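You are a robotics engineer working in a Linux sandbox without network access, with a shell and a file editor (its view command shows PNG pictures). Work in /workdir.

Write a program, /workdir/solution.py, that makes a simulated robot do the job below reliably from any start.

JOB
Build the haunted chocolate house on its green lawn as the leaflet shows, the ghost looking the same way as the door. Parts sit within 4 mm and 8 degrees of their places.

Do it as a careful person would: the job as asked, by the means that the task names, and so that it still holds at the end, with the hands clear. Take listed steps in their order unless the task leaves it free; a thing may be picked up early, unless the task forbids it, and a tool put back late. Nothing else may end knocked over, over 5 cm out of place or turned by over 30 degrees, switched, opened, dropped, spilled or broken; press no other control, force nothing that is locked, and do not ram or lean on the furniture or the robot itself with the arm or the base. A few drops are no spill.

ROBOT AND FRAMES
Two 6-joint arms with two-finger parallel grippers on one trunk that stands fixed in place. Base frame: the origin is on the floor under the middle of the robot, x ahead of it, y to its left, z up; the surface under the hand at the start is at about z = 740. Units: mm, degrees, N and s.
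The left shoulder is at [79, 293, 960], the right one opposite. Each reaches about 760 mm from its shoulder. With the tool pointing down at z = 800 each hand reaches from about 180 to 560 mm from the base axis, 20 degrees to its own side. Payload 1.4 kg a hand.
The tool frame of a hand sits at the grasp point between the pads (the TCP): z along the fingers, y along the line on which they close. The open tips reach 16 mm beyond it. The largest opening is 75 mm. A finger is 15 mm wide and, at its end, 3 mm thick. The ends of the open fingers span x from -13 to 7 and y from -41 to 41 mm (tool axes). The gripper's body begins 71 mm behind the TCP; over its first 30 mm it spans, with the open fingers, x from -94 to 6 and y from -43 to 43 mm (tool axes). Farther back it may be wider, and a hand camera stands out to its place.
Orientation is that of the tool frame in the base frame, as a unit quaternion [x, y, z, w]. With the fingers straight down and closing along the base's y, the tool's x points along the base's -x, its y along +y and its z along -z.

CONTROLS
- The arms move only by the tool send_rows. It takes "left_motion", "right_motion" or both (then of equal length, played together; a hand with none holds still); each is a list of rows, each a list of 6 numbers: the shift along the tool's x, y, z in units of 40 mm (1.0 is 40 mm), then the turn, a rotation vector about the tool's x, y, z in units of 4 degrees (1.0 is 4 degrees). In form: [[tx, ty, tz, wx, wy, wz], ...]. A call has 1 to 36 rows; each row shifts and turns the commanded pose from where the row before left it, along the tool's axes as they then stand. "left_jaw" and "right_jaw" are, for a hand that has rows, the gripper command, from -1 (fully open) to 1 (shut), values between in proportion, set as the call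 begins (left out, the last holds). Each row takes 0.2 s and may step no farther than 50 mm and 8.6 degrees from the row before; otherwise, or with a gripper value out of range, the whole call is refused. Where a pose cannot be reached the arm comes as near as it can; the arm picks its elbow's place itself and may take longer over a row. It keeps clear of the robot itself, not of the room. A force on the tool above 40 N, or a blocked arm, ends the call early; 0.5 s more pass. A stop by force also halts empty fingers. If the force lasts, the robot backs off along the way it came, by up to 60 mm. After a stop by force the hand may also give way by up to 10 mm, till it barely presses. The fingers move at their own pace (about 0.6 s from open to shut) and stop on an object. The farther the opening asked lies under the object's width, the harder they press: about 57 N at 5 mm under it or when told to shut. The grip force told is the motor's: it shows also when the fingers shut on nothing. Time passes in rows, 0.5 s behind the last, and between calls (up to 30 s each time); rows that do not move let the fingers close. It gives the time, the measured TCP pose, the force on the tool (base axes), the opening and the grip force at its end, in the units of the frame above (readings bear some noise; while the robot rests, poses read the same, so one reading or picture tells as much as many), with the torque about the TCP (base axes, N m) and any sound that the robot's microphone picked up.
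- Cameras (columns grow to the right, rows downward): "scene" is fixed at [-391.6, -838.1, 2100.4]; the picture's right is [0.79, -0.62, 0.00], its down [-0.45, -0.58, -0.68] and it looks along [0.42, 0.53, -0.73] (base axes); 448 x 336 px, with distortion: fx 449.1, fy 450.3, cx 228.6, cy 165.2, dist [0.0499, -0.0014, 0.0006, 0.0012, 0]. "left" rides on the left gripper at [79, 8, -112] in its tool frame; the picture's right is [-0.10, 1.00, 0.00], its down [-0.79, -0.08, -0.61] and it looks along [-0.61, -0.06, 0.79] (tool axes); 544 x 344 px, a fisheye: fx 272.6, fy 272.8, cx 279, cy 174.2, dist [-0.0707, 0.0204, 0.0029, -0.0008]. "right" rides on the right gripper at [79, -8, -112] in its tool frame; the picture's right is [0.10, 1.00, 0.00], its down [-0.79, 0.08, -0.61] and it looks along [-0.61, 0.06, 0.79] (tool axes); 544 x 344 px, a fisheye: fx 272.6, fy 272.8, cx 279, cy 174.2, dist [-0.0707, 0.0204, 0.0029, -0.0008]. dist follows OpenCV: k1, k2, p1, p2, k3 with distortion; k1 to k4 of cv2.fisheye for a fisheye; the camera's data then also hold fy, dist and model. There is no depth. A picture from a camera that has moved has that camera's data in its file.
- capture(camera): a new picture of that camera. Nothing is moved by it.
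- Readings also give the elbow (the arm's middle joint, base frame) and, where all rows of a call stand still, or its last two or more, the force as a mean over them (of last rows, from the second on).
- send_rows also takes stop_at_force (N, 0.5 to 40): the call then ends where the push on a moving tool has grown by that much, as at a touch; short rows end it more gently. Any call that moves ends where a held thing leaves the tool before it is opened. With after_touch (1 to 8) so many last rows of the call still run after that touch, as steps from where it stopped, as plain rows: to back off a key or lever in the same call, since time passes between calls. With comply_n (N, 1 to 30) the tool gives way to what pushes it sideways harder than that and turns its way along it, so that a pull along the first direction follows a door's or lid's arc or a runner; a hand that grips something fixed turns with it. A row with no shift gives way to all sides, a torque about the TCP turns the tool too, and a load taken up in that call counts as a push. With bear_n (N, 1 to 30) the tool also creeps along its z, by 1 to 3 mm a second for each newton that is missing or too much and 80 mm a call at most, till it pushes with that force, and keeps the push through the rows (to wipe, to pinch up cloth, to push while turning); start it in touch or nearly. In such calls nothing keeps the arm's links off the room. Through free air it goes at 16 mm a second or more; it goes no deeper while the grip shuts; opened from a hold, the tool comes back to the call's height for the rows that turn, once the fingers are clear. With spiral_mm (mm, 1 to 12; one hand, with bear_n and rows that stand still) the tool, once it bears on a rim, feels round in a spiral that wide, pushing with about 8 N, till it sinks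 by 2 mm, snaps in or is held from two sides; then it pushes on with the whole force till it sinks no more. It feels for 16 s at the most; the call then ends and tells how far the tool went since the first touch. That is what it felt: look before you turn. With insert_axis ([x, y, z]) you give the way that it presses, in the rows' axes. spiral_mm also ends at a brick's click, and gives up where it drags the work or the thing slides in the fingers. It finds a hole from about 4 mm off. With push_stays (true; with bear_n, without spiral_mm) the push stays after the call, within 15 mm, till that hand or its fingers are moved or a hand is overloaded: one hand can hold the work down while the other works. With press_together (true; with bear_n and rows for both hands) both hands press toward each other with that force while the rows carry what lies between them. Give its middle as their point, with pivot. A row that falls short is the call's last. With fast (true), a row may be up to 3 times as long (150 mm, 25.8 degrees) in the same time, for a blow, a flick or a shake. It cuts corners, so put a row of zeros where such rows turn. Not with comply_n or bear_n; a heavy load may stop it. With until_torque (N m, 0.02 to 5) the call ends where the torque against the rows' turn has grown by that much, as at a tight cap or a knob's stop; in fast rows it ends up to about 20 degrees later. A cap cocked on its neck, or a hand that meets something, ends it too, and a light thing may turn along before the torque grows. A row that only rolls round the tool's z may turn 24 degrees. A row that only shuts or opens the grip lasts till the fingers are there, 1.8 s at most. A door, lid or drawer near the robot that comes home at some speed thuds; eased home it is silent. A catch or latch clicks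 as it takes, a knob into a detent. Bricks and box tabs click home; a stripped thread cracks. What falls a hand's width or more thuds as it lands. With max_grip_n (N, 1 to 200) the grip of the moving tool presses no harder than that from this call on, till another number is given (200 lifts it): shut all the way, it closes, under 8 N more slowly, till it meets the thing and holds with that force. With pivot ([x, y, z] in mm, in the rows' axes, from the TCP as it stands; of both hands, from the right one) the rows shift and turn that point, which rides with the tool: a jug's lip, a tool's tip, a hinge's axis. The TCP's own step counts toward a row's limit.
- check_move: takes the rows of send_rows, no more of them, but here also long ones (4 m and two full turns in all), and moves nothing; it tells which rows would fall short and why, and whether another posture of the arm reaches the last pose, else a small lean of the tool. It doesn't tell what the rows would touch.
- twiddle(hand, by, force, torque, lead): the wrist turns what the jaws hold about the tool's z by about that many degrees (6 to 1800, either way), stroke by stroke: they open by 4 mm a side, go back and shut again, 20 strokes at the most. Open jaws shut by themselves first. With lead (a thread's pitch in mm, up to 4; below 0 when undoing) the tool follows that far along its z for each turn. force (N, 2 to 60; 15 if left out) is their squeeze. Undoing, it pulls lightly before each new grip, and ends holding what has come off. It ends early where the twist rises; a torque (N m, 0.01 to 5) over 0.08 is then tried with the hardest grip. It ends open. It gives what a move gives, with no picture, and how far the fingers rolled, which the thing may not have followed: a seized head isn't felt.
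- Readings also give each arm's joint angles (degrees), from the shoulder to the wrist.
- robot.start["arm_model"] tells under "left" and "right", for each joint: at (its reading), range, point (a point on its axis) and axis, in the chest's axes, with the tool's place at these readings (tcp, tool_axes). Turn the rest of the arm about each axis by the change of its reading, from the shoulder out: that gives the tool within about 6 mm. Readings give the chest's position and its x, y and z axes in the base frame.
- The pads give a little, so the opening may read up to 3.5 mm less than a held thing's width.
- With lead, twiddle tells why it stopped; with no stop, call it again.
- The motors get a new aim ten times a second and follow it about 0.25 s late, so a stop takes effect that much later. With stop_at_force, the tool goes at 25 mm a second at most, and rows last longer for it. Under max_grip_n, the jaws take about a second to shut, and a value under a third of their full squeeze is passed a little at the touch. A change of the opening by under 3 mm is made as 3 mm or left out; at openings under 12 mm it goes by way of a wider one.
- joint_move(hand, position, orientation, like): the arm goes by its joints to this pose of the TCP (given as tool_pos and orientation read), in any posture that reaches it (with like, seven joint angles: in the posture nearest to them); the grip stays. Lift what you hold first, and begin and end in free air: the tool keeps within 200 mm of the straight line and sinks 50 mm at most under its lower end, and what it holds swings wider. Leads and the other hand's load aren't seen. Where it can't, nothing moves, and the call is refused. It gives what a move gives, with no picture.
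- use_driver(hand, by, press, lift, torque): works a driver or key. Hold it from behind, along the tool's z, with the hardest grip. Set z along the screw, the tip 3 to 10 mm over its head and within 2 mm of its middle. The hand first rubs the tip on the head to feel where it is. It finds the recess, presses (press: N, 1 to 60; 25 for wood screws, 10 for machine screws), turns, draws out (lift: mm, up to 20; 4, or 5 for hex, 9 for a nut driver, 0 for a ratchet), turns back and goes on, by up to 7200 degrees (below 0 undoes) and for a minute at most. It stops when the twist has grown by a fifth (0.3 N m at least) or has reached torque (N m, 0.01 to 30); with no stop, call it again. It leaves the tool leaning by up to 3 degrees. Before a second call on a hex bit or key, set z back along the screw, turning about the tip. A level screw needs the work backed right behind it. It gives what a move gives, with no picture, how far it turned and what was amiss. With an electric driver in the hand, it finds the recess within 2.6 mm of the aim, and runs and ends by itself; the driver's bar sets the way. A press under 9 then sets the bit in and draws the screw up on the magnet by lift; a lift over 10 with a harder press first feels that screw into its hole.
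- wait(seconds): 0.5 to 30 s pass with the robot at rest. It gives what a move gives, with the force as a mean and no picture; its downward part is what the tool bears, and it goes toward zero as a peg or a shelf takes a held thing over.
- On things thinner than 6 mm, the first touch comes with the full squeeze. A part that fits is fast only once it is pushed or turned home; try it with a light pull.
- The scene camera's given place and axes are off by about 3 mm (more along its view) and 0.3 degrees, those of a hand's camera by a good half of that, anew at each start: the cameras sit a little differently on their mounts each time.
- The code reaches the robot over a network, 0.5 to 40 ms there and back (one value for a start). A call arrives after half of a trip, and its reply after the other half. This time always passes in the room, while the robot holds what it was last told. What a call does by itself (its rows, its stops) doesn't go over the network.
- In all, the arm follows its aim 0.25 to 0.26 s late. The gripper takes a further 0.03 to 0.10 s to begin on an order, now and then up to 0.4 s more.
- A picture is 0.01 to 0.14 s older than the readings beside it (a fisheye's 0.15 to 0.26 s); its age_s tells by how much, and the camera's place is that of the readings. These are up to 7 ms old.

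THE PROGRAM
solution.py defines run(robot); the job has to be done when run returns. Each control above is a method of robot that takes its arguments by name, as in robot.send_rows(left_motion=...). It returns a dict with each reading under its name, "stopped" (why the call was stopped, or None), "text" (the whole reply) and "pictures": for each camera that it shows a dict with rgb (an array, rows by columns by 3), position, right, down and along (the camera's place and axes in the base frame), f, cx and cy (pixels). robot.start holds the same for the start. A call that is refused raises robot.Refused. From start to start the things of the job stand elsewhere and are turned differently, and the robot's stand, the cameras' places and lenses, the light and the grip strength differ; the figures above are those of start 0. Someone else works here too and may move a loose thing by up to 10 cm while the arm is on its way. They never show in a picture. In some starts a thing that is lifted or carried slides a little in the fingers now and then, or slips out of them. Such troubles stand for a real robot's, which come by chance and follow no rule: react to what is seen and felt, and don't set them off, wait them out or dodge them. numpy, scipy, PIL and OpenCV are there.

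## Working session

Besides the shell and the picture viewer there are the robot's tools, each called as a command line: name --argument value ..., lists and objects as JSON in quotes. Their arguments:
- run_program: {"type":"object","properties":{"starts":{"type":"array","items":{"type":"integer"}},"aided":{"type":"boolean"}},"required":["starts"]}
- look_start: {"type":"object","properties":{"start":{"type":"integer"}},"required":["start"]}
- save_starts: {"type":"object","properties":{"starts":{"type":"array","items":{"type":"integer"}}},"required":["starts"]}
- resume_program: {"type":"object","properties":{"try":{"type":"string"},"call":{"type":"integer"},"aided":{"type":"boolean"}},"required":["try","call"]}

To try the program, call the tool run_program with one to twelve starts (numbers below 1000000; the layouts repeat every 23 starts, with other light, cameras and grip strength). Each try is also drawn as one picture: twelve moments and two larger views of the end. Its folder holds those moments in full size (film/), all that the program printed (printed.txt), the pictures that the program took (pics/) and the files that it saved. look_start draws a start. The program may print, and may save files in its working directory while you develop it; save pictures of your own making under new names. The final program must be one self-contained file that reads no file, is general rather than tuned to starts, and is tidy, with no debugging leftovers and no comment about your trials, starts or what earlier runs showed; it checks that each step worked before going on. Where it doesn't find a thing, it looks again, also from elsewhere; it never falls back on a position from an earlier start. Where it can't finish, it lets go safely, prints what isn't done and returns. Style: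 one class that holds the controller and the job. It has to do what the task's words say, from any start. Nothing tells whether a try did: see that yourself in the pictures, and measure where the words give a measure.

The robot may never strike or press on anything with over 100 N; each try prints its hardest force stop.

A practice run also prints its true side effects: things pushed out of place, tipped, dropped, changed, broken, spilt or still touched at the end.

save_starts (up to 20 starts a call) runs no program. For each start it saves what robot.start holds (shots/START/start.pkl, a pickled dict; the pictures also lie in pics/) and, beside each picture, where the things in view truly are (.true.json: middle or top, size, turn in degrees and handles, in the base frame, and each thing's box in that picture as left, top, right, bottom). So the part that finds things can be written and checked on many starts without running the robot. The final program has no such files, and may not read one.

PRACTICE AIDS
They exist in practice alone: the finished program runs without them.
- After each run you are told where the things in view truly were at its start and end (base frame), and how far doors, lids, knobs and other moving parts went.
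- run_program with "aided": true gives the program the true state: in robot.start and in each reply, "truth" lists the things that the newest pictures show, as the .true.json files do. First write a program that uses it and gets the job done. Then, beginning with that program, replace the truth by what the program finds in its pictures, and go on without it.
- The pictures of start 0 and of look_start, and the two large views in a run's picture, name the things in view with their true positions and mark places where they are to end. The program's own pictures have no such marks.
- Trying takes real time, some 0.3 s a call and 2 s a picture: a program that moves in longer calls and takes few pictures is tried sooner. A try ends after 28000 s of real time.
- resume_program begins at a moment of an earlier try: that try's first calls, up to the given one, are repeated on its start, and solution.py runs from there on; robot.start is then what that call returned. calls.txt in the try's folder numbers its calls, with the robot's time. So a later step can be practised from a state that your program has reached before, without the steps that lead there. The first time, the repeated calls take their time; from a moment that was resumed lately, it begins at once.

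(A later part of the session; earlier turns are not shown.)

```bash
cd /workdir && head -c 29000 src/p3.py
```

```text
    def look(self, arm, trusting=False):
        """Takes a picture at rest and follows every thing that it should show.

        A trusting look refines what another has just made sure of.
        """
        if not self.resting:
            self.take_readings(self.robot.wait(seconds=0.5))
            self.resting = True
        view = self.make_view(arm, self.robot.capture(camera=arm.hand)['pictures'][arm.hand])
        if self.roof.parent is self.lawn:
            self.loosen(self.roof, spread(*CREEP))
        for thing in self.things:
            if thing is not self.leaflet and self.known(thing) and (thing.parent is None or self.in_hand(thing)):
                self.try_fit(view, thing, 0.45) if trusting else self.track(view, thing)
        return view

    def holder(self):
        return next((arm for arm in self.arms.values() if arm.held), None)

    def upright(self, thing):
        return self.place(thing)[2, 2] > 0.98

    def in_hand(self, thing):
        return any(thing is arm.held for arm in self.arms.values())

    def track(self, view, thing):
        """Fits a thing where it was, by colours or by edges alone, or where it has slid if that is clearly better.

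        How a thing sits between the fingers is left open only to a good view from the other hand.
        """
        if self.in_hand(thing) and thing is not view.arm.held and len(self.outline(view, [thing]).owner) >= 20:
            self.loosen(thing, self.slack(thing) * thing.doubt)
            thing.doubt = 0.03
        before, family, support, enough = self.remember(), self.family(thing), None, 0.0
        for by_colour, slid, sunk in ((True, False, 0), (False, False, 0), (True, True, 0), (True, True, 12), (True, True, 24)):
            if sunk and (support >= 0.6 or not self.in_hand(thing)):
                break
            self.restore(before)
            if slid:
                enough = max(0.8 if sunk or thing is view.arm.held else 0.6, support + 0.12)
                thing.pose = thing.pose @ shift(*-sunk * self.place(thing)[2, :3])
                self.loosen(thing, self.slack(thing))
                self.loosen(view.arm.tool, spread(*JOLT) * (thing is self.lawn and bool(self.holder())))
            share = self.fit(view, family, by_colour)
            if share >= enough:
                support, enough, best = share, share + 0.05, self.remember()
                seen = [(member.support, member.shown) for member in family]
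            if support >= 0.85 or not any(shown for _, shown in seen):
                break
        self.restore(best if support >= 0.45 else before)
        for member, values in zip(family, seen):
            member.support, member.shown = values
        if thing is self.lawn and thing.shown > 60:
            thing.missed = thing.support < 0.45
        elif support >= 0.45 or thing is not self.lawn and sum(member.shown for member in family) > 25:
            thing.missed = support < 0.45
        for member in family:
            if member.kind == 'ghost' and member.support >= 0.45 and support >= 0.45:
                self.read_face(view, member)

    def slack(self, thing):
        """How a thing may have slid or leaned: on the table, between the fingers or in its place."""
        if thing.parent is None:
            axes = np.kron(np.eye(2), thing.pose[:3, :3].T)
            sizes = (0, 0, 0, 4 * (thing.kind not in ROUND)) if self.upright(thing) else (1.5, 3, 3, 4)
            return axes @ spread(6, 6, *sizes) @ axes.T
        if self.in_hand(thing):
            axes, pinched = adjoint(np.linalg.inv(thing.pose)), self.holder().grasp.pinch
            return axes @ spread(1.5, 0.3, 1.5, 0.3 + 2 * pinched, 4, 0.3 + 2 * pinched) @ axes.T + spread(0, 0, 4, 0, 0, 0)
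        return spread(2, 5, 2, 2, 3, 2) if thing.kind == 'roof' else spread(1, 1, 3, 3, 3, 0.3)

    # ------------------------------------------------------------ planning

    def joints_for(self, arm, tools):
        """The joint readings at which the tool truly has these poses."""
        nominal = np.linalg.inv(arm.base.pose) @ tools @ np.linalg.inv(arm.flange.pose @ arm.tool.pose)
        return arm_joints(arm.hand, nominal) - arm.offsets

    def tool_at(self, arm, joints):
        return arm.base.pose @ arm_frames(arm.hand, joints + arm.offsets)[-1] @ arm.flange.pose @ arm.tool.pose

    def obstacles(self, *without):
        """All that stands about, as models with their poses."""
        left_out = {member.number for thing in (*without, *(arm.held for arm in self.arms.values())) if thing
                    for member in self.family(thing)}
        found = [(LEAFLET_SPACE if thing is self.leaflet else thing.shape, self.place(thing))
                 for thing in self.things if self.known(thing) and thing.number not in left_out]
        if self.leaflet.pose is None:
            found.append((UNSEEN_LEAFLET, np.eye(4)))
        if self.lawn.pose is None or self.block.pose is None:
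            found.append((UNSEEN_SPACE, shift(z=50 * (self.lawn.pose is None and len(self.family(self.lawn)) > 3))))
        return found + [(ROBOT_TRUNK, np.eye(4)), (BACK_CORNERS, shift(self.edge))]

    def table_room(self, thing, poses, shares=(1,)):
        """The room about a thing's foot at these poses on the table, to what else stands there and to its edge."""
        (near, far), (right, left) = WORK_AREA
        grid = np.stack(np.meshgrid(np.arange(near, far, 4.0), np.arange(right, left, 4.0), TABLE + np.array([3, 16])), -1)
        room = distances(self.obstacles(thing) + [(DROP, shift(self.edge - 9))], grid).min(-1)
        points = apply(poses, np.vstack([rim(thing.shape) * share for share in shares]))
        return sample(np.pad(room, 1, constant_values=-FAR), (points[..., :2] - (near, right)) / 4 + 1).min(-1)

    def bulk(self, thing, pose):
        """A thing at a pose as obstacles to the fingers; they may reach into a tray's holes."""
        return [(member.shape, pose @ between(self.place(thing), self.place(member)))
                for member in self.family(thing) if member.kind not in TRAYS]

    @staticmethod
    def load(arm):
        """Points on what a hand holds, in the tool frame."""
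        return apply(arm.held.pose, SKINS[arm.held.kind]) if arm.held else NO_LOAD

    def clearance(self, arm, joints, gap, obstacles, load=NO_LOAD):
        """The room left about the arm and its load in each of these postures."""
        frames = arm.base.pose @ np.array(arm_frames(arm.hand, joints + arm.offsets))
        elbow, bend, wrist = frames[2:5, :, :3, 3]
        links = np.stack([(elbow + bend) / 2, (elbow + 3 * bend) / 4, bend, wrist, wrist + 40 * frames[4, :, :3, 0]], 1)
        room = np.minimum(distances(obstacles, links), links[..., 2] - TABLE).min(1) - 42
        return np.minimum(room, hand_room(self.tool_at(arm, joints), gap, obstacles, load))

    def way_out(self, arm, tool, gap, obstacles, load=NO_LOAD, upright=False):
        """The best straight way from a pose into free air, as its cost and its shift; None if there is none."""
        up, back = np.array([0, 0, 1.0]), -tool[:3, 2]
        aside = np.vstack([0.2 * AROUND[::3], 0.6 * AROUND])
        headings = unit(np.vstack([up, back, up + back, up + aside] if not upright else [up]))
        poses = np.tile(tool, (len(headings), len(WAY_STEPS), 1, 1))
        poses[..., :3, 3] += headings[:, None] * WAY_STEPS[:, None]
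        joints = self.joints_for(arm, poses)
        margins = np.minimum.accumulate(joint_room(joints), axis=1)
        reached = margins > 1
        if not reached.any():
            return None
        clear = np.full(reached.shape, -FAR)
        clear[reached] = self.clearance(arm, joints[reached], gap, obstacles, load)
        ways = []
        for heading, room, margin, postures in zip(headings, clear, margins, joints):
            safe = np.minimum.accumulate(room) > min(room[0], 3) - 0.4
            for k in np.flatnonzero(safe & (room >= FREE_AIR) & (WAY_STEPS >= 35)):
                cost = (6 / (room[1:k + 1].clip(0, 12) + 1)).sum() / 5 + 1 - heading[2] + abs(WAY_STEPS[k] - 65) / 150
                ways.append((cost + 5 / margin[k] - 5 / margin[0], heading * WAY_STEPS[k], postures[k]))
        for cost, way, posture in sorted(ways, key=lambda way: way[0])[:25]:
            if self.in_free_air(arm, posture, gap, obstacles, load):
                return cost, way
        return None

    def in_free_air(self, arm, posture, gap, obstacles, load):
        """Whether the shoulder can lift the hand clear of everything from here."""
        lifted = posture - np.outer([0, 2, 4, 7, 10, 14, 19], [0, 1, 0, 0, 0, 0])
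        return self.clearance(arm, lifted, gap, obstacles, load).min() >= FREE_AIR - 2

    def opening(self, arm, thing, pose, grasp):
        """The opening that leaves the fingers most room about a thing at this pose, and that room."""
        joints, others = self.joints_for(arm, pose @ grasp.pose)[None], self.obstacles(thing)
        own = self.bulk(thing, pose)
        gaps = np.unique(np.minimum(grasp.width + np.minimum([24, 16, 10, 6], grasp.spare), OPEN))
        rooms = [min(self.clearance(arm, joints, gap, others)[0] - 1.5, self.clearance(arm, joints, gap, own)[0] + 0.5,
                     (gap - grasp.width) / 2) + gap / 100 for gap in gaps]
        if self.clearance(arm, joints, grasp.width, others)[0] < 2.5:
            return gaps[-1], 0.0
        return gaps[np.argmax(rooms)], max(rooms)

    def dip_room(self, arm, thing, pose, grasp):
        """For either end of a part's foot, the room left to the hand and its joints while that end dips into the hole."""
        ends, lean = foot_ends(thing.kind, grasp.pose)
        dips = np.array([shift(z=z) @ pose @ ends @ shift(x) @ turn(Y, lean) for x, z in ((-2, 13), (2, 6))])
        tools = (dips @ np.linalg.inv(ends) @ grasp.pose).reshape(4, 4, 4)
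        joints, others = self.joints_for(arm, tools), self.obstacles(thing)
        room = np.minimum(hand_room(tools, grasp.width, [entry for entry in others if entry[0] is not self.lawn.shape]),
                          self.clearance(arm, joints, grasp.width, others) + 5)
        return np.minimum(room, 2 * joint_room(joints) + 3).reshape(2, 2).min(0)

    def berth(self, arm, thing, pose, grasp, placing):
        """How a hand comes to a thing at this pose and leaves, empty and loaded; None if it can't."""
        tool = pose @ grasp.pose
        joint_margin = joint_room(self.joints_for(arm, tool))
        if not joint_margin > 2:
            return None
        gap, room = self.opening(arm, thing, pose, grasp)
        if room < 1.5:
            return None
        inserting = placing and thing.kind in FOOT and pose[2, 3] > TABLE + 3
        dipping = self.dip_room(arm, thing, pose, grasp).max() if inserting else FAR
        if dipping < 2.5:
            return None
        others, dragged = self.obstacles(thing), thing.kind in TRAYS
        empty = self.way_out(arm, tool, gap, others + self.bulk(thing, pose), upright=dragged)
        loaded = empty if dragged else empty and self.way_out(arm, shift(z=RISE) @ tool, grasp.width, others,
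                                                              apply(np.linalg.inv(grasp.pose), SKINS[thing.kind]))
        if not loaded:
            return None
        sight = np.linspace((tool @ arm.mount)[:3, 3], tool[:3, 3] - [0, 0, 0 if dragged else 15], 40)[:-4]
        hidden = distances(others, sight).min() < 0
        eaves = hand_room(tool, gap, [entry for entry in others if entry[0] is MODELS['roof']], floor=False)
        crowding = 20 / np.clip(min(eaves, dipping), 2, 14)
        return Record(gap=gap, empty=empty[1], loaded=loaded[1],
                      cost=3 / room + 8 / joint_margin + empty[0] + loaded[0] + 2 * hidden + crowding)

    def plan(self, thing, path, goals, margin=3.0):
        """The best hand and grasp to take a thing along a path and on to one of the goals; None if there is none."""
        grasps, poses, options = thing.grasps, self.grasp_poses(thing), []
        for arm in self.arms.values():
            tools = np.array([*path, *goals])[:, None] @ poses
            rooms = np.minimum(*(joint_room(self.joints_for(arm, shift(z=z) @ tools)) for z in (0, 2 * RISE)))
            first, last = rooms[:len(path)].min(0), rooms[len(path):]
            for goal, k in zip(*np.nonzero(np.minimum(first, last) > margin)):
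                cost = grasps[k].cost + grasps[k].failures + 0.3 * arm.parked + 12 * thing.halts / first[k]
                options.append((cost + 8 / first[k] + 8 / last[goal, k], cost, arm.hand, k, goal))
        berths, plans, tried = {}, [], set()
        for _, cost, hand, k, goal in sorted(options):
            arm, ends = self.arms[hand], []
            if len(plans) >= 14 or len(berths) > 400 or plans and len(berths) > 160:
                break
            if (hand, k) in tried:
                continue
            for end, placing in ((goals[goal], True), (path[0], False)):
                key = hand, placing, np.round(end @ poses[k], 1).tobytes()
                if key not in berths:
                    berths[key] = self.berth(arm, thing, end, grasps[k], placing)
                if not berths[key]:
                    break
                ends.append(berths[key])
            else:
                tried.add((hand, k))
                postures = self.joints_for(arm, path @ poses[k])
                if self.clearance(arm, postures, grasps[k].width, self.obstacles(thing))[1:].min(initial=FAR) > 6:
                    cost += ends[0].cost + ends[1].cost
                    plans.append(Record(arm=arm, thing=thing, grasp=grasps[k], gap=ends[1].gap, way=ends[1].empty, cost=cost))
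        return min(plans, key=lambda plan: plan.cost, default=None)

    def pinches(self, thing):
        """The pinches that suit a part as it lies, each drawn back till the fingertips clear what is under it."""
        pose, pinches = self.place(thing), []
        trays = [(tray.shape, tray.pose) for tray in (self.lawn, self.block) if tray.pose is not None]
        level = np.degrees(np.arctan2(-pose[2, 0], pose[2, 1]))
        rolls = turn(Z, level + np.arange(0, 180, 30) if thing.kind in ROUND else [0])
        for (point, line, width), roll in itertools.product(PINCHES[thing.kind], rolls):
            frame = roll @ shift(*point)
            frame[:3, :3] = frame[:3, :3] @ Rotation.align_vectors([line], [(0, 1, 0)])[0].as_matrix()
            tools = pose @ frame @ (turn(Y, np.arange(0, 360, 10))[:, None] @ turn(Z, [0, 180])).reshape(-1, 4, 4)
            tools, edges = tools[tools[:, 2, 2] < -0.5], width > 10 and thing.kind not in ROUND
            backs = (3.3 - hand_room(tools, width + 6, trays)).clip(0) / -tools[:, 2, 2] if len(tools) else ()
            for tool, back in zip(tools, backs):
                tool = tool @ shift(z=-back)
                if back < (21 if edges else 10) and hand_room(tool, width + 3, self.bulk(thing, pose), floor=False) > 0:
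                    cost = (8 if edges else 4) * (1 + tool[2, 2]) + length((point - thing.shape.middle)) / 40
                    pinches.append(Record(point=point, pose=between(pose, tool), width=width, spare=24, cost=cost,
                                          failures=0, pinch=True, sink=4.0 * (back > 11)))
        return pinches

    def meeting(self, giver, thing, hold):
        """The best plan for the other hand to take over a part that is held so; None if there is none."""
        taker, aloft, obstacles = self.arms[OTHER[giver.hand]], shift(z=2 * TABLE), self.obstacles(thing)

        def hand(grasp):
            parts = grown([(LINKS[6], aloft @ grasp.pose), (GRIPPER_BODY, aloft @ grasp.pose)], ARMS_APART - 3)
            return parts + [(gripper(round(grasp.width)), aloft @ grasp.pose)]

        givings = self.joints_for(giver, MEETINGS[:, None] @ WITHDRAWAL[[0, -1]])
        giver_rooms = joint_room(givings).min(1)
        tools, givings, giver_rooms = (values[giver_rooms > 6] for values in (MEETINGS, givings, giver_rooms))
        beneath = distances(obstacles, tools[:, :3, 3] * [1, 1, 0] + [0, 0, TABLE + 10]).clip(0)
        efforts = (tools[:, 2, 3] - TABLE) / 100 - beneath / 40 + length(givings[:, 0] - READY) / 200
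        costs = np.array([grasp.cost + grasp.failures for grasp in thing.grasps])
        if thing.kind not in ROUND:
            costs += np.min([(self.grasp_costs(thing, goal) + 10 / (rooms - 4).clip(0.1)).clip(max=12)
                             for goal in self.goals(thing)
                             for rooms in [joint_room(self.joints_for(taker, goal @ self.grasp_poses(thing)))]], 0)
        load, plans = apply(np.linalg.inv(hold.pose), SKINS[thing.kind]), []
        for index in np.argsort(costs)[:250]:
            grasp = thing.grasps[index]
            gap, ways = min(grasp.width + min(16, grasp.spare), OPEN), aloft @ grasp.pose @ WITHDRAWAL
            apart = hand_room(ways, gap, hand(hold)).min()
            if apart < 3 or hand_room(ways, gap, self.bulk(thing, aloft)).min() < 1:
                continue
            apart = min(apart, 12, hand_room(aloft @ hold.pose @ WITHDRAWAL, hold.width + 12, hand(grasp)).min())
            takings = self.joints_for(taker, tools[:, None] @ between(hold.pose, grasp.pose) @ WITHDRAWAL[[0, -1]])
            rooms = np.minimum(giver_rooms, joint_room(takings).min(1))
            totals = costs[index] + 12 / max(apart, 1) + efforts + 30 / rooms.clip(0.1)
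            for k in np.argsort(totals)[:8] if apart >= 3 else ():
                links = [grown(self.body(arm, joints[k, 0])[:3], ARMS_APART) for arm, joints in ((giver, givings), (taker, takings))]
                if rooms[k] > 6 and min(self.clearance(giver, givings[k], OPEN, obstacles + links[1], load).min(),
                                        self.clearance(taker, takings[k], OPEN, obstacles + links[0]).min()) > 22:
                    plans.append(Record(arm=taker, thing=thing, grasp=grasp, gap=gap, posture=givings[k, 0], cost=totals[k]))
                    break
            if len(plans) >= 10:
                break
        return min(plans, key=lambda plan: plan.cost, default=None)

    def rescue(self, thing):
        """The best plan to pinch a fallen part: for the other hand to take over, or else to set it down more upright."""
        pose, options, plans = self.place(thing), [], []
        chance = np.random.default_rng(thing.attempts)
        for arm, pinch in itertools.product(self.arms.values(), self.pinches(thing)):
            room = joint_room(self.joints_for(arm, np.array([shift(z=z) for z in (0, 2 * RISE)]) @ pose @ pinch.pose)).min()
            if room > 3:
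                options.append((pinch.cost + 8 / room + 0.5 * chance.random(), arm, pinch))
        for cost, arm, pinch in sorted(options, key=lambda option: option[0])[:120]:
            start = sum(plan.arm is arm and plan.met for plan in plans) < 3 and self.berth(arm, thing, pose, pinch, False)
            if start:
                meeting = len(plans) < 40 and self.meeting(arm, thing, pinch)
                cost += start.cost + (meeting.cost if meeting else 25 + 10 * pinch.pose[2, 2])
                plans.append(Record(arm=arm, thing=thing, grasp=pinch, gap=start.gap, way=start.empty, cost=cost, met=bool(meeting)))
        return min(plans, key=lambda plan: plan.cost, default=None)

    def pusher(self, part, push, height):
        """The best plan to give a part this push with the shut fingertips at this height; None if there is none."""
        pose, others = self.place(part), self.obstacles(part)
        own, tools = self.bulk(part, pose), np.tile(PUSHERS, (20, 1, 1, 1))
        tools[..., :3, 3] += apply(pose, part.shape.middle) * [1, 1, 0] - unit(push) * np.arange(12, 92, 4)[:, None, None]
        tools[..., 2, 3] += height - apply(tools[0], HAND[:, :3])[..., 2].min(-1)
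        starts = tools[(hand_room(tools, 0, own, floor=False) > 3).argmax(0), np.arange(len(PUSHERS))]
        paths = np.array([shift(*share * push) for share in np.linspace(0, 1, 6)])[:, None] @ starts
        rooms, options = hand_room(paths, 0, others).min(0), []
        for arm in self.arms.values():
            margins = joint_room(self.joints_for(arm, paths)).min(0)
            options += [(8 / margins[k] + 3 / rooms[k] + 2 * starts[k, 2, 2], arm.hand, k)
                        for k in np.flatnonzero((margins > 2) & (rooms > 2))]
        for _, hand, k in sorted(options)[:10]:
            arm = self.arms[hand]
            way = self.way_out(arm, paths[0, k], 0, others + own)
            if way and self.clearance(arm, self.joints_for(arm, paths[:, k]), 0, others).min() > 2:
                if self.way_out(arm, paths[-1, k], 0, others + self.bulk(part, shift(*push) @ pose)):
                    return Record(arm=arm, thing=part, start=starts[k], push=push, way=way[1])
        return None

    def freeing(self, part):
        """The best plan to push a fallen part to where it lies more freely and within reach; None if there is none."""
        points = apply(self.place(part), SKINS[part.kind])
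        rooms = distances(self.obstacles(part) + [(DROP, shift(self.edge))], points + PUSHES[:, :, None]).min(-1)
        gains = rooms.clip(max=30) - length((points.mean(0) + PUSHES - (400, 0, 0)) * (1, 0.5, 0)).clip(150) / 5
        gains += np.random.default_rng(part.attempts).uniform(0, 4, (len(PUSHES), 1)) - length(PUSHES) / 30
        passable = np.minimum.accumulate(rooms, 1) > min(rooms[0, 0], 2) - 2.5
        gains[~passable | (length(PUSHES) < 20)] = -np.inf
        heights = [TABLE + z for z in (3, 9, 19, 21) if points[:, 2].min() + 2 < TABLE + z < points[:, 2].max() - 3]
        plans = (self.pusher(part, PUSHES[k, gains[k].argmax()], height)
                 for k in np.argsort(-gains.max(1)) if gains[k].max() > -np.inf for height in heights)
        return next(filter(None, plans), None)

    @staticmethod
    def grasp_poses(thing):
        return np.array([grasp.pose for grasp in thing.grasps])

    def strain(self, thing, poses, costs=0.0, obstacles=()):
        """A rough cost of holding a thing at these poses, by pose, arm and grasp; grasps that come to the same are one."""
        grasps = self.grasp_poses(thing)
        useful = np.isfinite(costs + np.zeros(len(grasps)))
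        strain = np.full((len(poses), 2, len(grasps)), HOPELESS)
        tools = np.array(poses)[:, None] @ grasps[useful]
        free = (distances(obstacles, apply(tools, HAND_BACK[:, :3])) - HAND_BACK[:, 3]).min(-1) > 12 if obstacles else 1
        for k, arm in enumerate(self.arms.values()):
            strain[:, k, useful] = 14 / (free * joint_room(self.joints_for(arm, tools)) - 5).clip(14 / HOPELESS)
        headings = 1 if thing.kind in ('door gable', 'ghost') else len(GRASPS[thing.kind][0][1])
        return (strain + costs).reshape(len(poses), -1, headings, len(LEANS)).min(2).reshape(len(poses), -1)

    def grasp_costs(self, thing, pose):
        """What each grasp costs, with the room that it leaves to the hand among the parts on the lawn."""
        built = self.bulk(self.lawn, self.lawn.pose) + [(self.lawn.shape, self.lawn.pose)]
        rooms = [hand_room(pose @ grasp.pose, grasp.width + 8, built) if grasp.cost < 5 else 0 for grasp in thing.grasps]
        return np.array([grasp.cost + 8 / (min(room, 12) - 2) if room > 3 else np.inf
                         for grasp, room in zip(thing.grasps, rooms)])

    def effort(self, lawns, blocks):
        """How hard the steps left would be for each pose of the lawn, and each of the block while the gables are taken."""
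        memory, total = self.remember(), np.zeros((len(lawns), len(blocks)))
        for thing in self.parts_left():
            seat = self.seats(thing)[0]
            goal, racked = self.place(thing.base) @ seat, thing.parent is self.block
            placing = self.strain(thing, lawns @ between(self.lawn.pose, goal), self.grasp_costs(thing, goal),
                                  self.obstacles(thing, self.lawn) if thing.kind == 'tombstone' else ())
            if self.known(thing):
                taking = self.strain(thing, blocks @ thing.pose if racked and 'gable' in thing.kind else [self.place(thing)])
                placing = placing[:, None] + taking.clip(max=HOPELESS if racked else HANDING_ON)
                total += placing.min(-1).clip(max=HOPELESS)
            thing.parent, thing.pose = thing.base, seat
        self.restore(memory)
        return total

    def drag_path(self, tray, cost_at, staying=-DRAG_COST):
        """The poses along which to drag a tray to where the given cost and the way cost least; one pose if it stays."""
        poses = turn(Z, MOVES[..., 2]) @ shift(*-tray.pose[:3, 3]) @ tray.pose
        poses[..., :3, 3] = tray.pose[:3, 3] + MOVES * [1, 1, 0]
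        here = tuple(np.argwhere(~MOVES.any(-1))[0])
        room = self.table_room(tray, poses.reshape(-1, 4, 4)).reshape(poses.shape[:3])
        free = room > min(9, room[here] - 1)
        carried = self.bulk(tray, tray.pose)
        extras = [0 if grasp.cost < 1.7 and hand_room(tray.pose @ grasp.pose, grasp.width + 5, carried) > 4 else np.inf
                  for grasp in tray.grasps]
        free[free] = self.strain(tray, poses[free], extras).min(1) < 8
        free[here] = True
        regions, _ = ndimage.label(free, np.ones((3, 3, 3)))
        ends = (regions == regions[here]) & (SPARSE_MOVES | (tray is self.block))
        costs, crowding = np.full(room.shape, np.inf), 1 / room.clip(3, 30) - 1 / 30
        costs[ends] = cost_at(poses[ends]) + 20 * crowding[ends]
        costs += np.random.default_rng(tray.attempts).uniform(0, min(tray.attempts, DRAG_COST), costs.shape)
        costs[here] += staying
        ahead = costs
        for _ in range(40):
            onward = ndimage.grey_erosion(ahead, structure=-MOVE_COST, mode='constant', cval=np.inf) + 3 * crowding
            ahead = np.where(free, np.minimum(costs, onward), np.inf)
        path, ahead = [here], np.pad(ahead, 1, constant_values=np.inf)
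        while costs[path[-1]] > ahead[tuple(np.add(path[-1], 1))]:
            onward = ahead[tuple(slice(k, k + 3) for k in path[-1])] + np.where(MOVE_COST > 0, MOVE_COST, np.inf)
            path.append(tuple(np.add(path[-1], np.unravel_index(onward.argmin(), onward.shape)) - 1))
        return poses[tuple(np.transpose(path))]

    def other_arm(self, arm):
        """The other arm, with what it holds, as obstacles."""
        other = self.arms[OTHER[arm.hand]]
        held = [(other.held.shape, self.place(other.held))] if other.held else []
        return grown(self.body(other, other.joints) + held, ARMS_APART)

    def route(self, arm, start, goal, more=()):
        """Postures from one in free air to another, over an arch as high as the things between them need.

        Returns the room that it has to spare with them.
        """
        obstacles, load = [*self.obstacles(), *self.other_arm(arm), *more], self.load(arm)
        best, lift = (-np.inf, None), np.eye(6)[1]
        for first, second, steepness in ARCHES:
            corners = [start, *[start - first * lift] * steepness, *[goal - second * lift] * steepness, goal]
            path = BPoly(np.array(corners)[:, None], [0, 1])(np.linspace(0, 1, 41))
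            if joint_room(path[1:-1]).min() >= min(0, *joint_room(path[[0, -1]])):
                room = self.clearance(arm, path, arm.gap, obstacles, load)
                spots = self.tool_at(arm, path)[:, :3, 3]
                needed = np.minimum(*(min(room[end], FREE_AIR) - 3 + 0.12 * length(spots - spots[end]) for end in (0, -1)))
                best = max(best, ((room - needed.clip(max=25)).min(), path), key=lambda entry: entry[0])
                if best[0] >= 0:
                    break
        return best

    # ------------------------------------------------------------ moving

    def play(self, arm, postures, gap=None, pressing=False, **options):
        """Sends one row for each posture, and takes the readings. Returns how far the tool trails, in its own axes."""
        if joint_room(np.array(postures)).min() < min(-7, joint_room(self.posture(arm)) - 1):
            raise RuntimeError('a pose is out of reach')
        poses = [arm.command, *arm_frames(arm.hand, np.array(postures))[-1]]
        rows = [(as_step(between(*pair)) / ROW).tolist() for pair in zip(poses, poses[1:])]
        self.resting = arm.parked = False
        if gap is not None:
            options[arm.hand + '_jaw'] = float(np.clip(1 - 2 * gap / OPEN, -1, 1))
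        for first in range(0, len(rows), 36):
            self.take_readings(self.robot.send_rows(**{arm.hand + '_motion': rows[first:first + 36]}, **options))
            arm.command, tool = poses[min(first + 36, len(rows))], self.read_tool(arm.hand)
            stopped = self.reply['stopped'] or 'out of reach' in self.reply['text']
            if stopped:
                arm.command = tool
            self.check_hold(arm)
            if stopped:
                raise R
```

```bash
cd /workdir && tail -c +28900 src/p3.py
```

```text
  arm.command = tool
            self.check_hold(arm)
            if stopped:
                raise RuntimeError('the arm was stopped')
            lag = as_step(between(arm.command, tool))
            if length(lag[:3]) > (50 if pressing else 16):
                raise RuntimeError('the arm is held back')
        if not pressing:
            arm.command = arm.command @ as_pose(0.3 * lag.clip(-JOLT, JOLT))
        return lag

    def posture(self, arm):
        return arm_joints(arm.hand, arm.command)

    @staticmethod
    def paced(arm, path, speed=1.0):
        """Postures a row apart along a path, gentle at both ends. At speed 1 a row is 40 mm or 8 degrees."""
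        poses = arm_frames(arm.hand, path)[-1]
        steps = np.array([as_step(between(*pair)) for pair in zip(poses, poses[1:])])
        sizes = length(steps[:, :3]) / 40, length(steps[:, 3:]) / 8, np.abs(np.diff(path, axis=0)).max(1) / 9
        run = np.r_[0, np.cumsum(np.max(sizes, 0) + 1e-6)]
        for count in itertools.count(1):
            pace = np.minimum(np.minimum(np.arange(count), np.arange(count)[::-1]) + 1, 3) / 3
            if pace.sum() * speed >= run[-1]:
                return list(np.transpose([np.interp(np.cumsum(pace) / pace.sum() * run[-1], run, column)
                                          for column in path.T]))

    def straight(self, arm, start, end, speed):
        """Postures a row apart on the straight line between two poses of the tool."""
        step = as_step(between(start, end))
        poses = np.array([start @ as_pose(share * step) for share in np.linspace(0, 1, 12)])
        return self.paced(arm, self.joints_for(arm, poses), speed)

    def slide(self, arm, tool, speed=0.5, **options):
        postures = self.straight(arm, self.tool_at(arm, self.posture(arm)), tool, speed)
        return self.play(arm, postures + postures[-1:], **options)

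    def lead(self, arm, aim, tolerance, spot=np.eye(4)):
        """Leads a spot on the held thing, or else the tool, by sight to where aim() wants it."""
        frame = arm.held or arm.tool
        for _ in range(5):
            goal = aim()
            miss = between(goal, self.place(frame) @ spot)[:3, 3]
            if (np.abs(miss) < tolerance).all():
                return
            if length(miss) < 6:
                arm.command = self.read_tool(arm.hand)
            self.slide(arm, goal @ between(self.place(frame) @ spot, self.place(arm.tool)), 0.4)
            self.look_holding(arm) if arm.held else self.look(arm)

    def relax(self, arm):
        """Takes the command back to where the tool is, so that it presses on nothing."""
        lag = self.play(arm, self.paced(arm, np.array([self.posture(arm), arm.joints]), 0.4), pressing=True)
        if length(lag[:3]) > 10:
            arm.command = self.read_tool(arm.hand)

    def leave(self, arm):
        """Takes the hand, with what it holds, into free air."""
        load, start = self.load(arm), self.posture(arm)
        obstacles, tool = self.obstacles(), self.tool_at(arm, start)
        if self.in_free_air(arm, start, arm.gap, obstacles, load):
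            return
        raised = shift(z=RISE * (self.clearance(arm, start[None], arm.gap, obstacles, load)[0] < 1)) @ tool
        way = self.way_out(arm, raised, arm.gap, obstacles, load)
        end = shift(*(way[1] if way else unit([0, 0, 1] - tool[:3, 2]) * 30)) @ raised
        if way or joint_room(self.joints_for(arm, np.array([raised, end]))).min() > 0:
            postures = self.straight(arm, tool, raised, 0.25) + self.straight(arm, raised, end, 0.5)
        else:
            postures = self.paced(arm, np.array([start, start - [0, 6, 0, 0, 0, 0]]), 0.4)
        if self.watcher and self.clearance(arm, np.array(postures), arm.gap, self.other_arm(arm), load).min() < 8:
            self.park(self.watcher)
        self.play(arm, postures)

    def passage(self, arm, joints):
        """The best routes to a posture, by way of a stop if need be, and the room that they have to spare."""
        best = -np.inf, None
        for stops in ((), (READY,), (PARKED,)):
            postures = [self.posture(arm), *stops, joints]
            spares, paths = zip(*(self.route(arm, *ends) for ends in zip(postures, postures[1:])))
            best = max(best, (min(spares) - 3 * len(stops), paths), key=lambda entry: entry[0])
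            if best[0] >= -3:
                break
        return best

    def travel(self, arm, joints, gap=None, alone=True):
        """Brings an arm to a posture in free air, as a rule with the other arm out of its way."""
        self.watcher, other = None, self.arms[OTHER[arm.hand]]
        if alone and not other.parked:
            self.leave(other)
            if self.passage(other, PARKED)[0] < -3:
                self.attempt(self.park, arm)
            self.park(other)
        self.leave(arm)
        spare, paths = self.passage(arm, joints)
        if spare < -9:
            raise RuntimeError('there is no clear way')
        postures = [posture for path in paths for posture in self.paced(arm, path)]
        self.play(arm, postures + postures[-1:], gap)

    def park(self, arm):
        if not arm.parked:
            self.travel(arm, PARKED, alone=False)
            arm.parked = True
```

```bash
cd /workdir && head -c 22000 src/p4.py
```

```text
    # ------------------------------------------------------------ looking about

    def viewpoints(self, arm, spot, distance):
        """Postures that show a spot in the open part of an arm's picture, each with its cost, heading and lean."""
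        headings, leans = (grid.ravel() for grid in np.meshgrid(np.arange(0, 360, 15.0), np.arange(-30, 46, 7.5)))
        sight = apply(arm.mount, distance * unit(np.array([0, -0.27, 1])))[0]
        joints = self.joints_for(arm, shift(*spot) @ turn(Z, headings) @ turn(Y, -leans) @ DOWN @ shift(*-sight))
        room = joint_room(joints)
        costs = 10 / room.clip(1) + length(joints - arm.joints) / 200
        return tuple(values[room > 4] for values in (joints, costs, headings, leans))

    def look_at(self, spot, distance, heading=None, lean=0.0):
        """Takes a picture of a spot, if possible looking towards this heading. Returns None if no hand gets there."""
        options = []
        for arm in self.arms.values():
            joints, costs, headings, leans = self.viewpoints(arm, spot, distance)
            costs += np.abs(leans - lean) / 20 + 0.6 * arm.parked + 9 * bool(arm.held)
            if heading is not None:
                costs += np.abs((headings - heading + 180) % 360 - 180) / 30
            options += zip(costs, itertools.repeat(arm), joints)
        obstacles = self.obstacles()
        clear = ((arm, joints) for _, arm, joints in sorted(options, key=lambda option: option[0])
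                 if self.clearance(arm, joints[None], OPEN, obstacles, self.load(arm))[0] > 26)
        for arm, joints in itertools.islice(clear, 0, 15, 7):
            if self.attempt(self.travel, arm, joints, None if arm.held else OPEN):
                return self.look(arm)
        return None

    def watch(self, arm, goal, ways):
        """Has the free arm watch from the side while this one brings its thing to a goal and leaves by these ways."""
        watcher, thing = self.arms[OTHER[arm.hand]], arm.held
        tool, spot = goal @ np.linalg.inv(thing.pose), apply(goal, thing.shape.middle)[0]
        there, *leaving = (self.body(arm, self.joints_for(arm, shift(*way) @ tool)) for way in (np.zeros(3), *ways))
        joints, costs, _, leans = map(np.concatenate, zip(*(self.viewpoints(watcher, spot, distance)
                                                            for distance in (220, 280, 350, 440))))
        eyes = (self.tool_at(watcher, joints) @ watcher.mount)[:, :3, 3]
        marks = apply(goal, thing.shape.corners[(thing.shape.corners @ BEARINGS.T).argmax(0)])
        sights = marks + (eyes[:, None] - marks) * np.linspace(0.03, 0.75, 25)[:, None, None, None]
        worth = (distances(self.obstacles() + there, sights) > 0).all(0).mean(1)
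        worth *= 0.25 + np.abs(unit(eyes - spot) @ tool[:3, 1])
        costs += np.abs(leans - 25) / 40 - 4 * np.log(worth / length(eyes - spot) + 1e-6)
        working = grown(sum(leaving, there), ARMS_APART)
        obstacles = self.obstacles() + working + self.other_arm(watcher)
        clear = (posture for posture in joints[np.argsort(costs)]
                 if self.clearance(watcher, posture[None], OPEN, obstacles)[0] > 20)
        for posture in itertools.islice(clear, 5):
            if self.route(watcher, self.posture(watcher), posture, working)[0] >= 0:
                if self.attempt(self.travel, watcher, posture, OPEN, False):
                    self.watcher, thing.doubt = watcher, 1.0
                    return
        self.park(watcher)

    def survey(self):
        """Looks over the whole table, from other sides too while a thing is missing."""
        views = [self.make_view(arm, self.robot.start['pictures'][arm.hand]) for arm in self.arms.values()]
        for view in views:
            self.calibrate(view)
        wanted = [self.lawn, self.block, *(thing for thing in self.things if thing.kind in LOOSE)]
        for swing in (0, 50, -50):
            for x, y, heading in SURVEY:
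                views.append(self.look_at((x, y, TABLE), 350, heading + swing, 15 * (x > 500)))
            views = [view for view in views if view]
            for thing in wanted:
                if thing.pose is None:
                    self.seek(thing, views)
            if all(thing.pose is not None for thing in wanted):
                break
        memory = self.remember()
        self.seek(self.leaflet, views)
        pose = self.leaflet.pose
        self.restore(memory)
        self.leaflet.pose = pose
        self.find_edge(views)

    @staticmethod
    def astray(thing):
        """Whether a thing has fallen, or the fingers keep missing it."""
        return thing.dropped is not None or thing.misses >= 2

    def find(self, thing):
        """Looks for a thing that is not where it was: first near its last place, then all over the table."""
        last = thing.dropped if thing.dropped is not None else self.place(thing)[:2, 3] if self.known(thing) else None
        spots = [] if last is None else [(*last, heading) for heading in (0, 80, -80)]
        standing = thing.kind in TRAYS or thing.kind in LOOSE and not self.astray(thing)
        views, studied, former = [], [], (thing.parent, thing.pose)
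        for x, y, heading in spots + [(x, y, heading + swing) for swing in (25, -25) for x, y, heading in SURVEY]:
            view = self.look_at((x, y, TABLE), 400 if thing is self.lawn else 330, heading)
            views = views[-2:] + [view] if view else views
            if view and (self.stays(view, thing) or standing and self.seek(thing, views)
                         or len(views) == 3 and thing.kind not in TRAYS and self.study(thing, views, studied)):
                thing.dropped, thing.missed, thing.misses = None, False, 0
                return True
        self.reset(thing, *former, spread(1, 1, 0.5, 0.5, 0.5, 1))
        thing.missed, thing.misses = False, 0
        return False

    def stays(self, view, thing):
        """Whether a view shows a part in the slot or hole where it was last known to be."""
        if thing.parent is None or thing.misses >= 2:
            return False
        self.track(view, thing)
        return thing.support >= 0.65 and thing.shown >= 12

    def study(self, part, views, studied):
        """Looks closely at a spot where these views show a part's colours, unless it has been studied already.

        Returns whether the part was found there.
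        """
        part.parent = part.pose = None
        score, pose = self.lies_shown(part, [self.clues(view) for view in views])[0]
        self.take_readings(self.reply)
        spot = apply(pose, part.shape.middle)[0]
        if score < 0.12 or any(length(spot - other) < 30 for other in studied):
            return False
        studied.append(spot)
        close = [self.look_at(spot, 170 + 1.2 * part.shape.radius, heading, 8) for heading in (-110, 0, 110)]
        close = [view for view in close if view]
        if not self.seek_fallen(part, (views + close)[-3:]):
            return False
        if self.upright(part) and part.pose[2, 3] < TABLE + 3:
            self.suppose(part, on_table(part.pose), 1.5)
        return True

    def inspect(self, parts, view=None):
        """Measures how parts stand on the lawn, from other sides too till each has shown well and in its place.

        A part that no picture shows where it should is looked for on the table.
        """
        absences = {part.number: 0 for part in parts}
        for heading in (None, 55, -55, 0):
            if not view:
                spot = np.mean([apply(self.place(part), part.shape.middle)[0] for part in parts], 0)
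                view = self.look_at(spot, 300, heading, 20)
            for part in parts if view and not self.lawn.missed else ():
                self.track(view, part)
                if part.shown >= 20:
                    absences[part.number] += 1 if part.support < 0.4 else -9
                    parts = [other for other in parts if other is not part or part.support < 0.55 or not self.seated(part)]
            if not parts:
                return
            view = None
        for part in parts:
            if absences[part.number] >= 2:
                self.find(part)

    def find_face(self, ghost):
        """Looks at the ghost from several sides till its face has shown well."""
        for swing in (0, 0, 120, -120, 60, -60, 180):
            if ghost.face.max() > 1.5:
                return
            pose = self.place(ghost)
            front = pose @ turn(Z, FACINGS[ghost.face.argmax()] if ghost.face.max() > 0.2 else swing)
            self.look_at(pose[:3, 3] + [0, 0, 35], 190, np.degrees(np.arctan2(front[1, 1], front[0, 1])), 22)
            if ghost.missed:
                raise RuntimeError('the ghost is not where it was')

    # ------------------------------------------------------------ handling

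    def root(self, thing):
        return thing if thing.parent is None or self.in_hand(thing) else self.root(thing.parent)

    def nudged(self, thing):
        """Allows for a small shift of whatever a thing stands in."""
        if thing is not None:
            self.loosen(self.root(thing), spread(1, 1, 0, 0, 0, 0.5))

    def take(self, plan):
        """Goes to a thing step by step, making sure that it is still there, and grips it."""
        arm, thing, grasp, way, giver = plan.arm, plan.thing, plan.grasp, plan.way, self.holder()
        root, planned = self.root(thing), self.place(thing) @ grasp.pose

        def aim(share):
            tool = self.place(thing) @ grasp.pose
            change = as_step(between(planned, tool))
            if root.missed or length(change[:3]) > 16 or length(change[3:]) > 8:
                raise RuntimeError(f'the {root.kind} is not where it was')
            return shift(*(share * way)) @ tool @ shift(z=grasp.sink * (share == 0))

        def failure(words):
            self.loosen(root, self.slack(root))
            for other in thing.grasps:
                other.failures += 0.7 * (other.point == grasp.point) + 0.3 * (other is grasp)
            return RuntimeError(f'the fingers {words} the {thing.kind}')

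        thing.misses += 1
        thing.halts += 1
        self.travel(arm, self.joints_for(arm, aim(1)), plan.gap, alone=not giver)
        self.look(arm)
        above = ((apply(self.place(thing), thing.shape.corners) - planned[:3, 3]) @ unit(way)).max() + 23
        tolerance = 1.2 if grasp.sink else 4, (plan.gap - grasp.width) / 8, 4
        self.lead(arm, lambda: aim(np.clip(above / length(way), 0.1, 0.8)), tolerance)
        lag = self.slide(arm, aim(0), 0.3, pressing=True)
        thing.halts = 0
        if length(lag[:3]) > 5 + grasp.sink:
            raise failure('met')
        self.look(arm)
        if length(between(aim(0), self.place(arm.tool))[:3, 3]) > 6 + grasp.sink / 2:
            raise failure('are not at')
        self.play(arm, [self.posture(arm)], 0.0, pressing=True, max_grip_n=DRAG_GRIP if thing.kind in TRAYS else GRIP)
        self.nudged(None if giver else thing.parent)
        if not -4.5 < arm.gap - grasp.width < 4:
            self.play(arm, [self.posture(arm)], plan.gap, pressing=True)
            raise failure('missed')
        thing.origin, thing.misses = None if giver else (thing.parent, thing.pose), 0
        self.hand_over(thing, arm.tool)
        arm.held, arm.grasp = thing, grasp
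        if giver:
            giver.held = None
        loose = np.array([1, 0, 1, grasp.pinch, 1, thing.kind in ROUND or grasp.pinch])
        thing.pose = as_pose(as_step(thing.pose @ grasp.pose) * loose) @ np.linalg.inv(grasp.pose)
        axes = adjoint(np.linalg.inv(thing.pose))
        self.renew(thing, axes * loose @ np.linalg.inv(axes), axes @ spread(0.6, 0.4, 0.6, 0.6, 0.7, 0.6) @ axes.T)

    def shove(self, plan):
        """Pushes a fallen part along with the shut fingertips."""
        arm, part = plan.arm, plan.thing
        pushed = shift(*plan.push) @ self.place(part)
        self.mind_block()
        self.travel(arm, self.joints_for(arm, shift(*plan.way) @ plan.start), 0.0)
        self.look(arm)
        self.lead(arm, lambda: shift(*0.3 * plan.way) @ plan.start, (2, 2, 1.2))
        part.dropped = apply(pushed, part.shape.middle)[0, :2]
        if length(self.slide(arm, plan.start, 0.3, pressing=True)[:3]) > 6:
            raise RuntimeError(f'the fingers met the {part.kind}')
        self.reset(part, None, pushed, spread(6, 6, 6, 6, 6, 6))
        self.slide(arm, shift(*plan.push) @ plan.start, 0.2, pressing=True)
        self.slide(arm, shift(*-6 * unit(plan.push)) @ self.place(arm.tool), 0.3, pressing=True)
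        self.leave(arm)

    def pass_over(self, giver):
        """Offers the held part to the other hand, which takes it by a proper grasp. Returns False if they can't meet."""
        thing = giver.held
        self.leave(giver)
        self.loosen(thing, self.slack(thing))
        self.look(giver)
        plan = self.meeting(giver, thing, self.present_grasp(giver))
        if not plan:
            return False
        self.travel(giver, plan.posture)
        self.loosen(thing, self.slack(thing))
        self.look(giver)
        plan.way = (self.place(thing) @ plan.grasp.pose)[:3, :3] @ WITHDRAWAL[-1, :3, 3]
        try:
            self.take(plan)
        except RuntimeError:
            plan.grasp.failures += 1
            self.withdraw(plan.arm)
            raise
        self.play(giver, [self.posture(giver)], min(giver.grasp.width + 12, OPEN), pressing=True)
        self.withdraw(giver)
        self.loosen(thing, self.slack(thing) / 4)
        self.look(giver)
        self.park(giver)
        return True

    def withdraw(self, arm):
        """Draws an empty hand straight back if it is near the other one."""
        near = length(self.place(arm.tool)[:3, 3] - self.place(self.arms[OTHER[arm.hand]].tool)[:3, 3])
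        if near < 90:
            self.relax(arm)
            self.slide(arm, self.place(arm.tool) @ shift(z=min(near / 2 - 85, -45)), 0.4)

    @staticmethod
    def present_grasp(arm):
        return Record(pose=np.linalg.inv(arm.held.pose), width=arm.grasp.width, spare=arm.grasp.spare)

    def check_hold(self, arm):
        """Makes sure that what a hand holds is still between its fingers. A plate may fall back into its slot."""
        thing = arm.held
        if thing and arm.gap < arm.grasp.width - min(5.5, 0.7 * arm.grasp.width):
            self.hand_over(thing, None)
            arm.held, thing.missed = None, True
            if thing.kind not in TRAYS:
                thing.dropped = apply(thing.pose, thing.shape.middle)[0, :2]
                racked = thing.origin and thing.origin[0] is self.block
                self.reset(thing, *(thing.origin if racked else (None, None)), spread(0.5, 0.5, 0.5, 2, 1, 0.5))
            raise RuntimeError(f'the {thing.kind} slipped out')

    def look_holding(self, arm):
        """Looks at the held thing and its surroundings, first from the side if the other arm watches."""
        thing = arm.held
        self.loosen(thing, self.slack(thing) / 400)
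        watched = bool(self.watcher and self.look(self.watcher)) and thing.shown >= 20 and thing.support > 0.5
        self.look(arm, trusting=watched and not self.lawn.missed)
        self.check_hold(arm)

    def carry(self, arm, base, seats):
        """Brings the held thing over the best of its seats on a base (None: the table). Returns that seat."""
        thing = arm.held
        self.leave(arm)
        grasp = self.present_grasp(arm)
        berths = [(self.berth(arm, thing, self.place(base) @ seat, grasp, True), seat) for seat in seats]
        berth, seat = min((pair for pair in berths if pair[0]), key=lambda pair: pair[0].cost, default=(None, None))
        if not berth:
            return None
        self.travel(arm, self.joints_for(arm, shift(*berth.loaded) @ shift(z=RISE) @ self.place(base) @ seat @ grasp.pose))
        if base:
            self.watch(arm, self.place(base) @ seat, [berth.empty])
        self.look_holding(arm)
        return seat

    def site(self, base, seat):
        """The pose of a seat in the room, as long as its base shows where it should."""
        if base and self.root(base).missed:
            raise RuntimeError('the lawn is not where it was')
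        return self.place(base) @ seat

    def insert(self, arm, base, seat):
        """Dips one end of the tab or peg into its hole, leads it to the hole's side, rights it and lets it down."""
        thing = arm.held
        (choices, lean), depth = foot_ends(thing.kind, np.linalg.inv(thing.pose)), FOOT[thing.kind][1]

        def ends(end, steps):
            """Poses of the foot's low end for steps: along and across the hole, height over its rim, lean."""
            return np.array([self.site(base, seat) @ end @ shift(along, across, depth + height) @ turn(Y, tilt)
                             for along, across, height, tilt in steps])

        def postures(end, steps):
            return self.joints_for(arm, ends(end, steps) @ np.linalg.inv(thing.pose @ end))

        def press(steps, home=()):
            """Goes through steps of the low end, then of the whole part from its seat. Returns the part's pose from there."""
            poses = [self.site(base, seat) @ as_pose(step) @ np.linalg.inv(thing.pose) for step in home]
            rows = [*(postures(end, steps) if steps else ()), *(self.joints_for(arm, pose) for pose in poses)]
            self.play(arm, rows + rows[-1:], pressing=True)
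            self.nudged(base)
            self.look_holding(arm)
            return between(self.site(base, seat), self.place(thing))

        down, aside, jams = np.array([0, 0, -1, 0, 0, 0]), 0.0, np.zeros(2)
        for _ in range(5):
            rooms = self.dip_room(arm, thing, self.site(base, seat), self.present_grasp(arm))
            if rooms.max() < -1:
                break
            choice = np.argmax(rooms.clip(max=6) + rooms / 100 - jams)
            end = choices[choice]
            self.lead(arm, lambda: ends(end, [(-2.5, aside, 4, lean)])[0], (1.5, 0.8, 1.8), end)
            pose = press([(-2.5, aside + wag, height, lean) for wag, height in DIP_STEPS])
            _, across, height = between(end, pose @ end)[:3, 3] - [0, 0, depth]
            if height < -2:
                pose = press([(along, aside, -4, lean) for along in (-1, 0.5, 2, 3)]
                             + [(3, aside, -4, tilt) for tilt in np.linspace(lean, 0, 5)[1:]]
                             + [(2, aside, -6, 0), (1, aside, -8, 0)], [0 * down, 3 * down])
                for push, lowest, highest in ((4, 0.8, depth), (7, 1.5, depth - 3), (10, 1.8, depth - 3)):
                    if lowest < pose[2, 3] < highest:
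                        pose = press([], WIGGLE + push * down)
                if pose[2, 3] < 2.5 and length(pose[:2, 3]) < 3.5:
                    return
                jams[choice] += 1
            else:
                aside = np.clip(aside - 0.5 * across, -1.5, 1.5)
            self.relax(arm)
            self.slide(arm, shift(z=np.clip(depth + 8 - pose[2, 3], 8, 18)) @ self.place(arm.tool), 0.15)
            self.nudged(base)
            self.look_holding(arm)
        raise RuntimeError(f'the {thing.kind} did not go in')

    def set_down(self, arm, base, seat):
        """Lowers the held thing onto the table or, the roof, to just over the gables: pressed, it would slide on them."""
        for height, tolerance in ((RISE, 4), (4, (1.5, 0.8, 2.5)), (0.8, (1.5, 1.3, 1))) if base else ((RISE, 4), (4, 3)):
            self.lead(arm, lambda: shift(z=height) @ self.site(base, seat), tolerance)
        if not base:
            self.slide(arm, shift(z=-2) @ seat @ np.linalg.inv(arm.held.pose), 0.1, pressing=True)

    def let_go(self, arm, base=None, seat=None):
        thing = arm.held
        gap, _ = self.opening(arm, thing, self.place(thing), self.present_grasp(arm))
        self.attempt(self.relax, arm)
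        self.attempt(self.play, arm, [self.posture(arm)], gap, True)
        if not arm.held:
            return
        self.hand_over(thing, base)
        arm.held = None
        if thing.kind in FOOT and base:
            turned = as_step(between(seat, thing.pose))[5] * (thing.kind in ROUND)
            self.reset(thing, base, seat @ turn(Z, turned), spread(0.4, 0.4, 0.8, 2, 0.7, 0.5))
        elif base:
            self.reset(thing, base, seat @ shift(y=between(seat, thing.pose)[1, 3]), spread(0.6, 1.5, 0.5, 0.4, 1, 0.4))
        elif self.upright(thing):
            self.suppose(thing, on_table(thing.pose), 3.0)
        else:
            self.loosen(thing, self.slack(thing))
        self.leave(arm)
        if base:
            self.inspect([thing], self.watcher and self.look(self.watcher))
        else:
            self.look(arm)

    # ------------------------------------------------------------ the job

    @staticmethod
    def alike(thing, pose):
        """All poses in which a thing looks as it does in this one."""
        step = {'door gable': 360, 'ghost': 360}.get(thing.kind, 15 if thing.kind in ROUND else 180)
        return pose @ turn(Z, np.arange(0, 360, step))

    def seats(self, part):
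        """All poses on its base in which a part stands right."""
        facing = FACINGS[part.face.argmax()] if part.kind == 'ghost' else 0
        return self.alike(part, shift(*part.spot[:3]) @ turn(Z, part.spot[3] - facing))

    def goals(self, part):
        return self.place(part.base) @ self.seats(part)

    def leeway(self, part):
        """How far a part may stand off its seat. A roof that creeps along its ridge is put right after the last step."""
        if part is not self.roof or self.tower.parent is not self.lawn:
            return 3.2
        return 2.4 if self.ghost.parent is self.lawn else 9.0

    def seated(self, part):
        for seat in self.seats(part) if part.parent is part.base else ():
            miss = between(seat, part.pose)
            turned = as_step(miss)[3:] * [1, 1, part.kind not in ROUND or part
```

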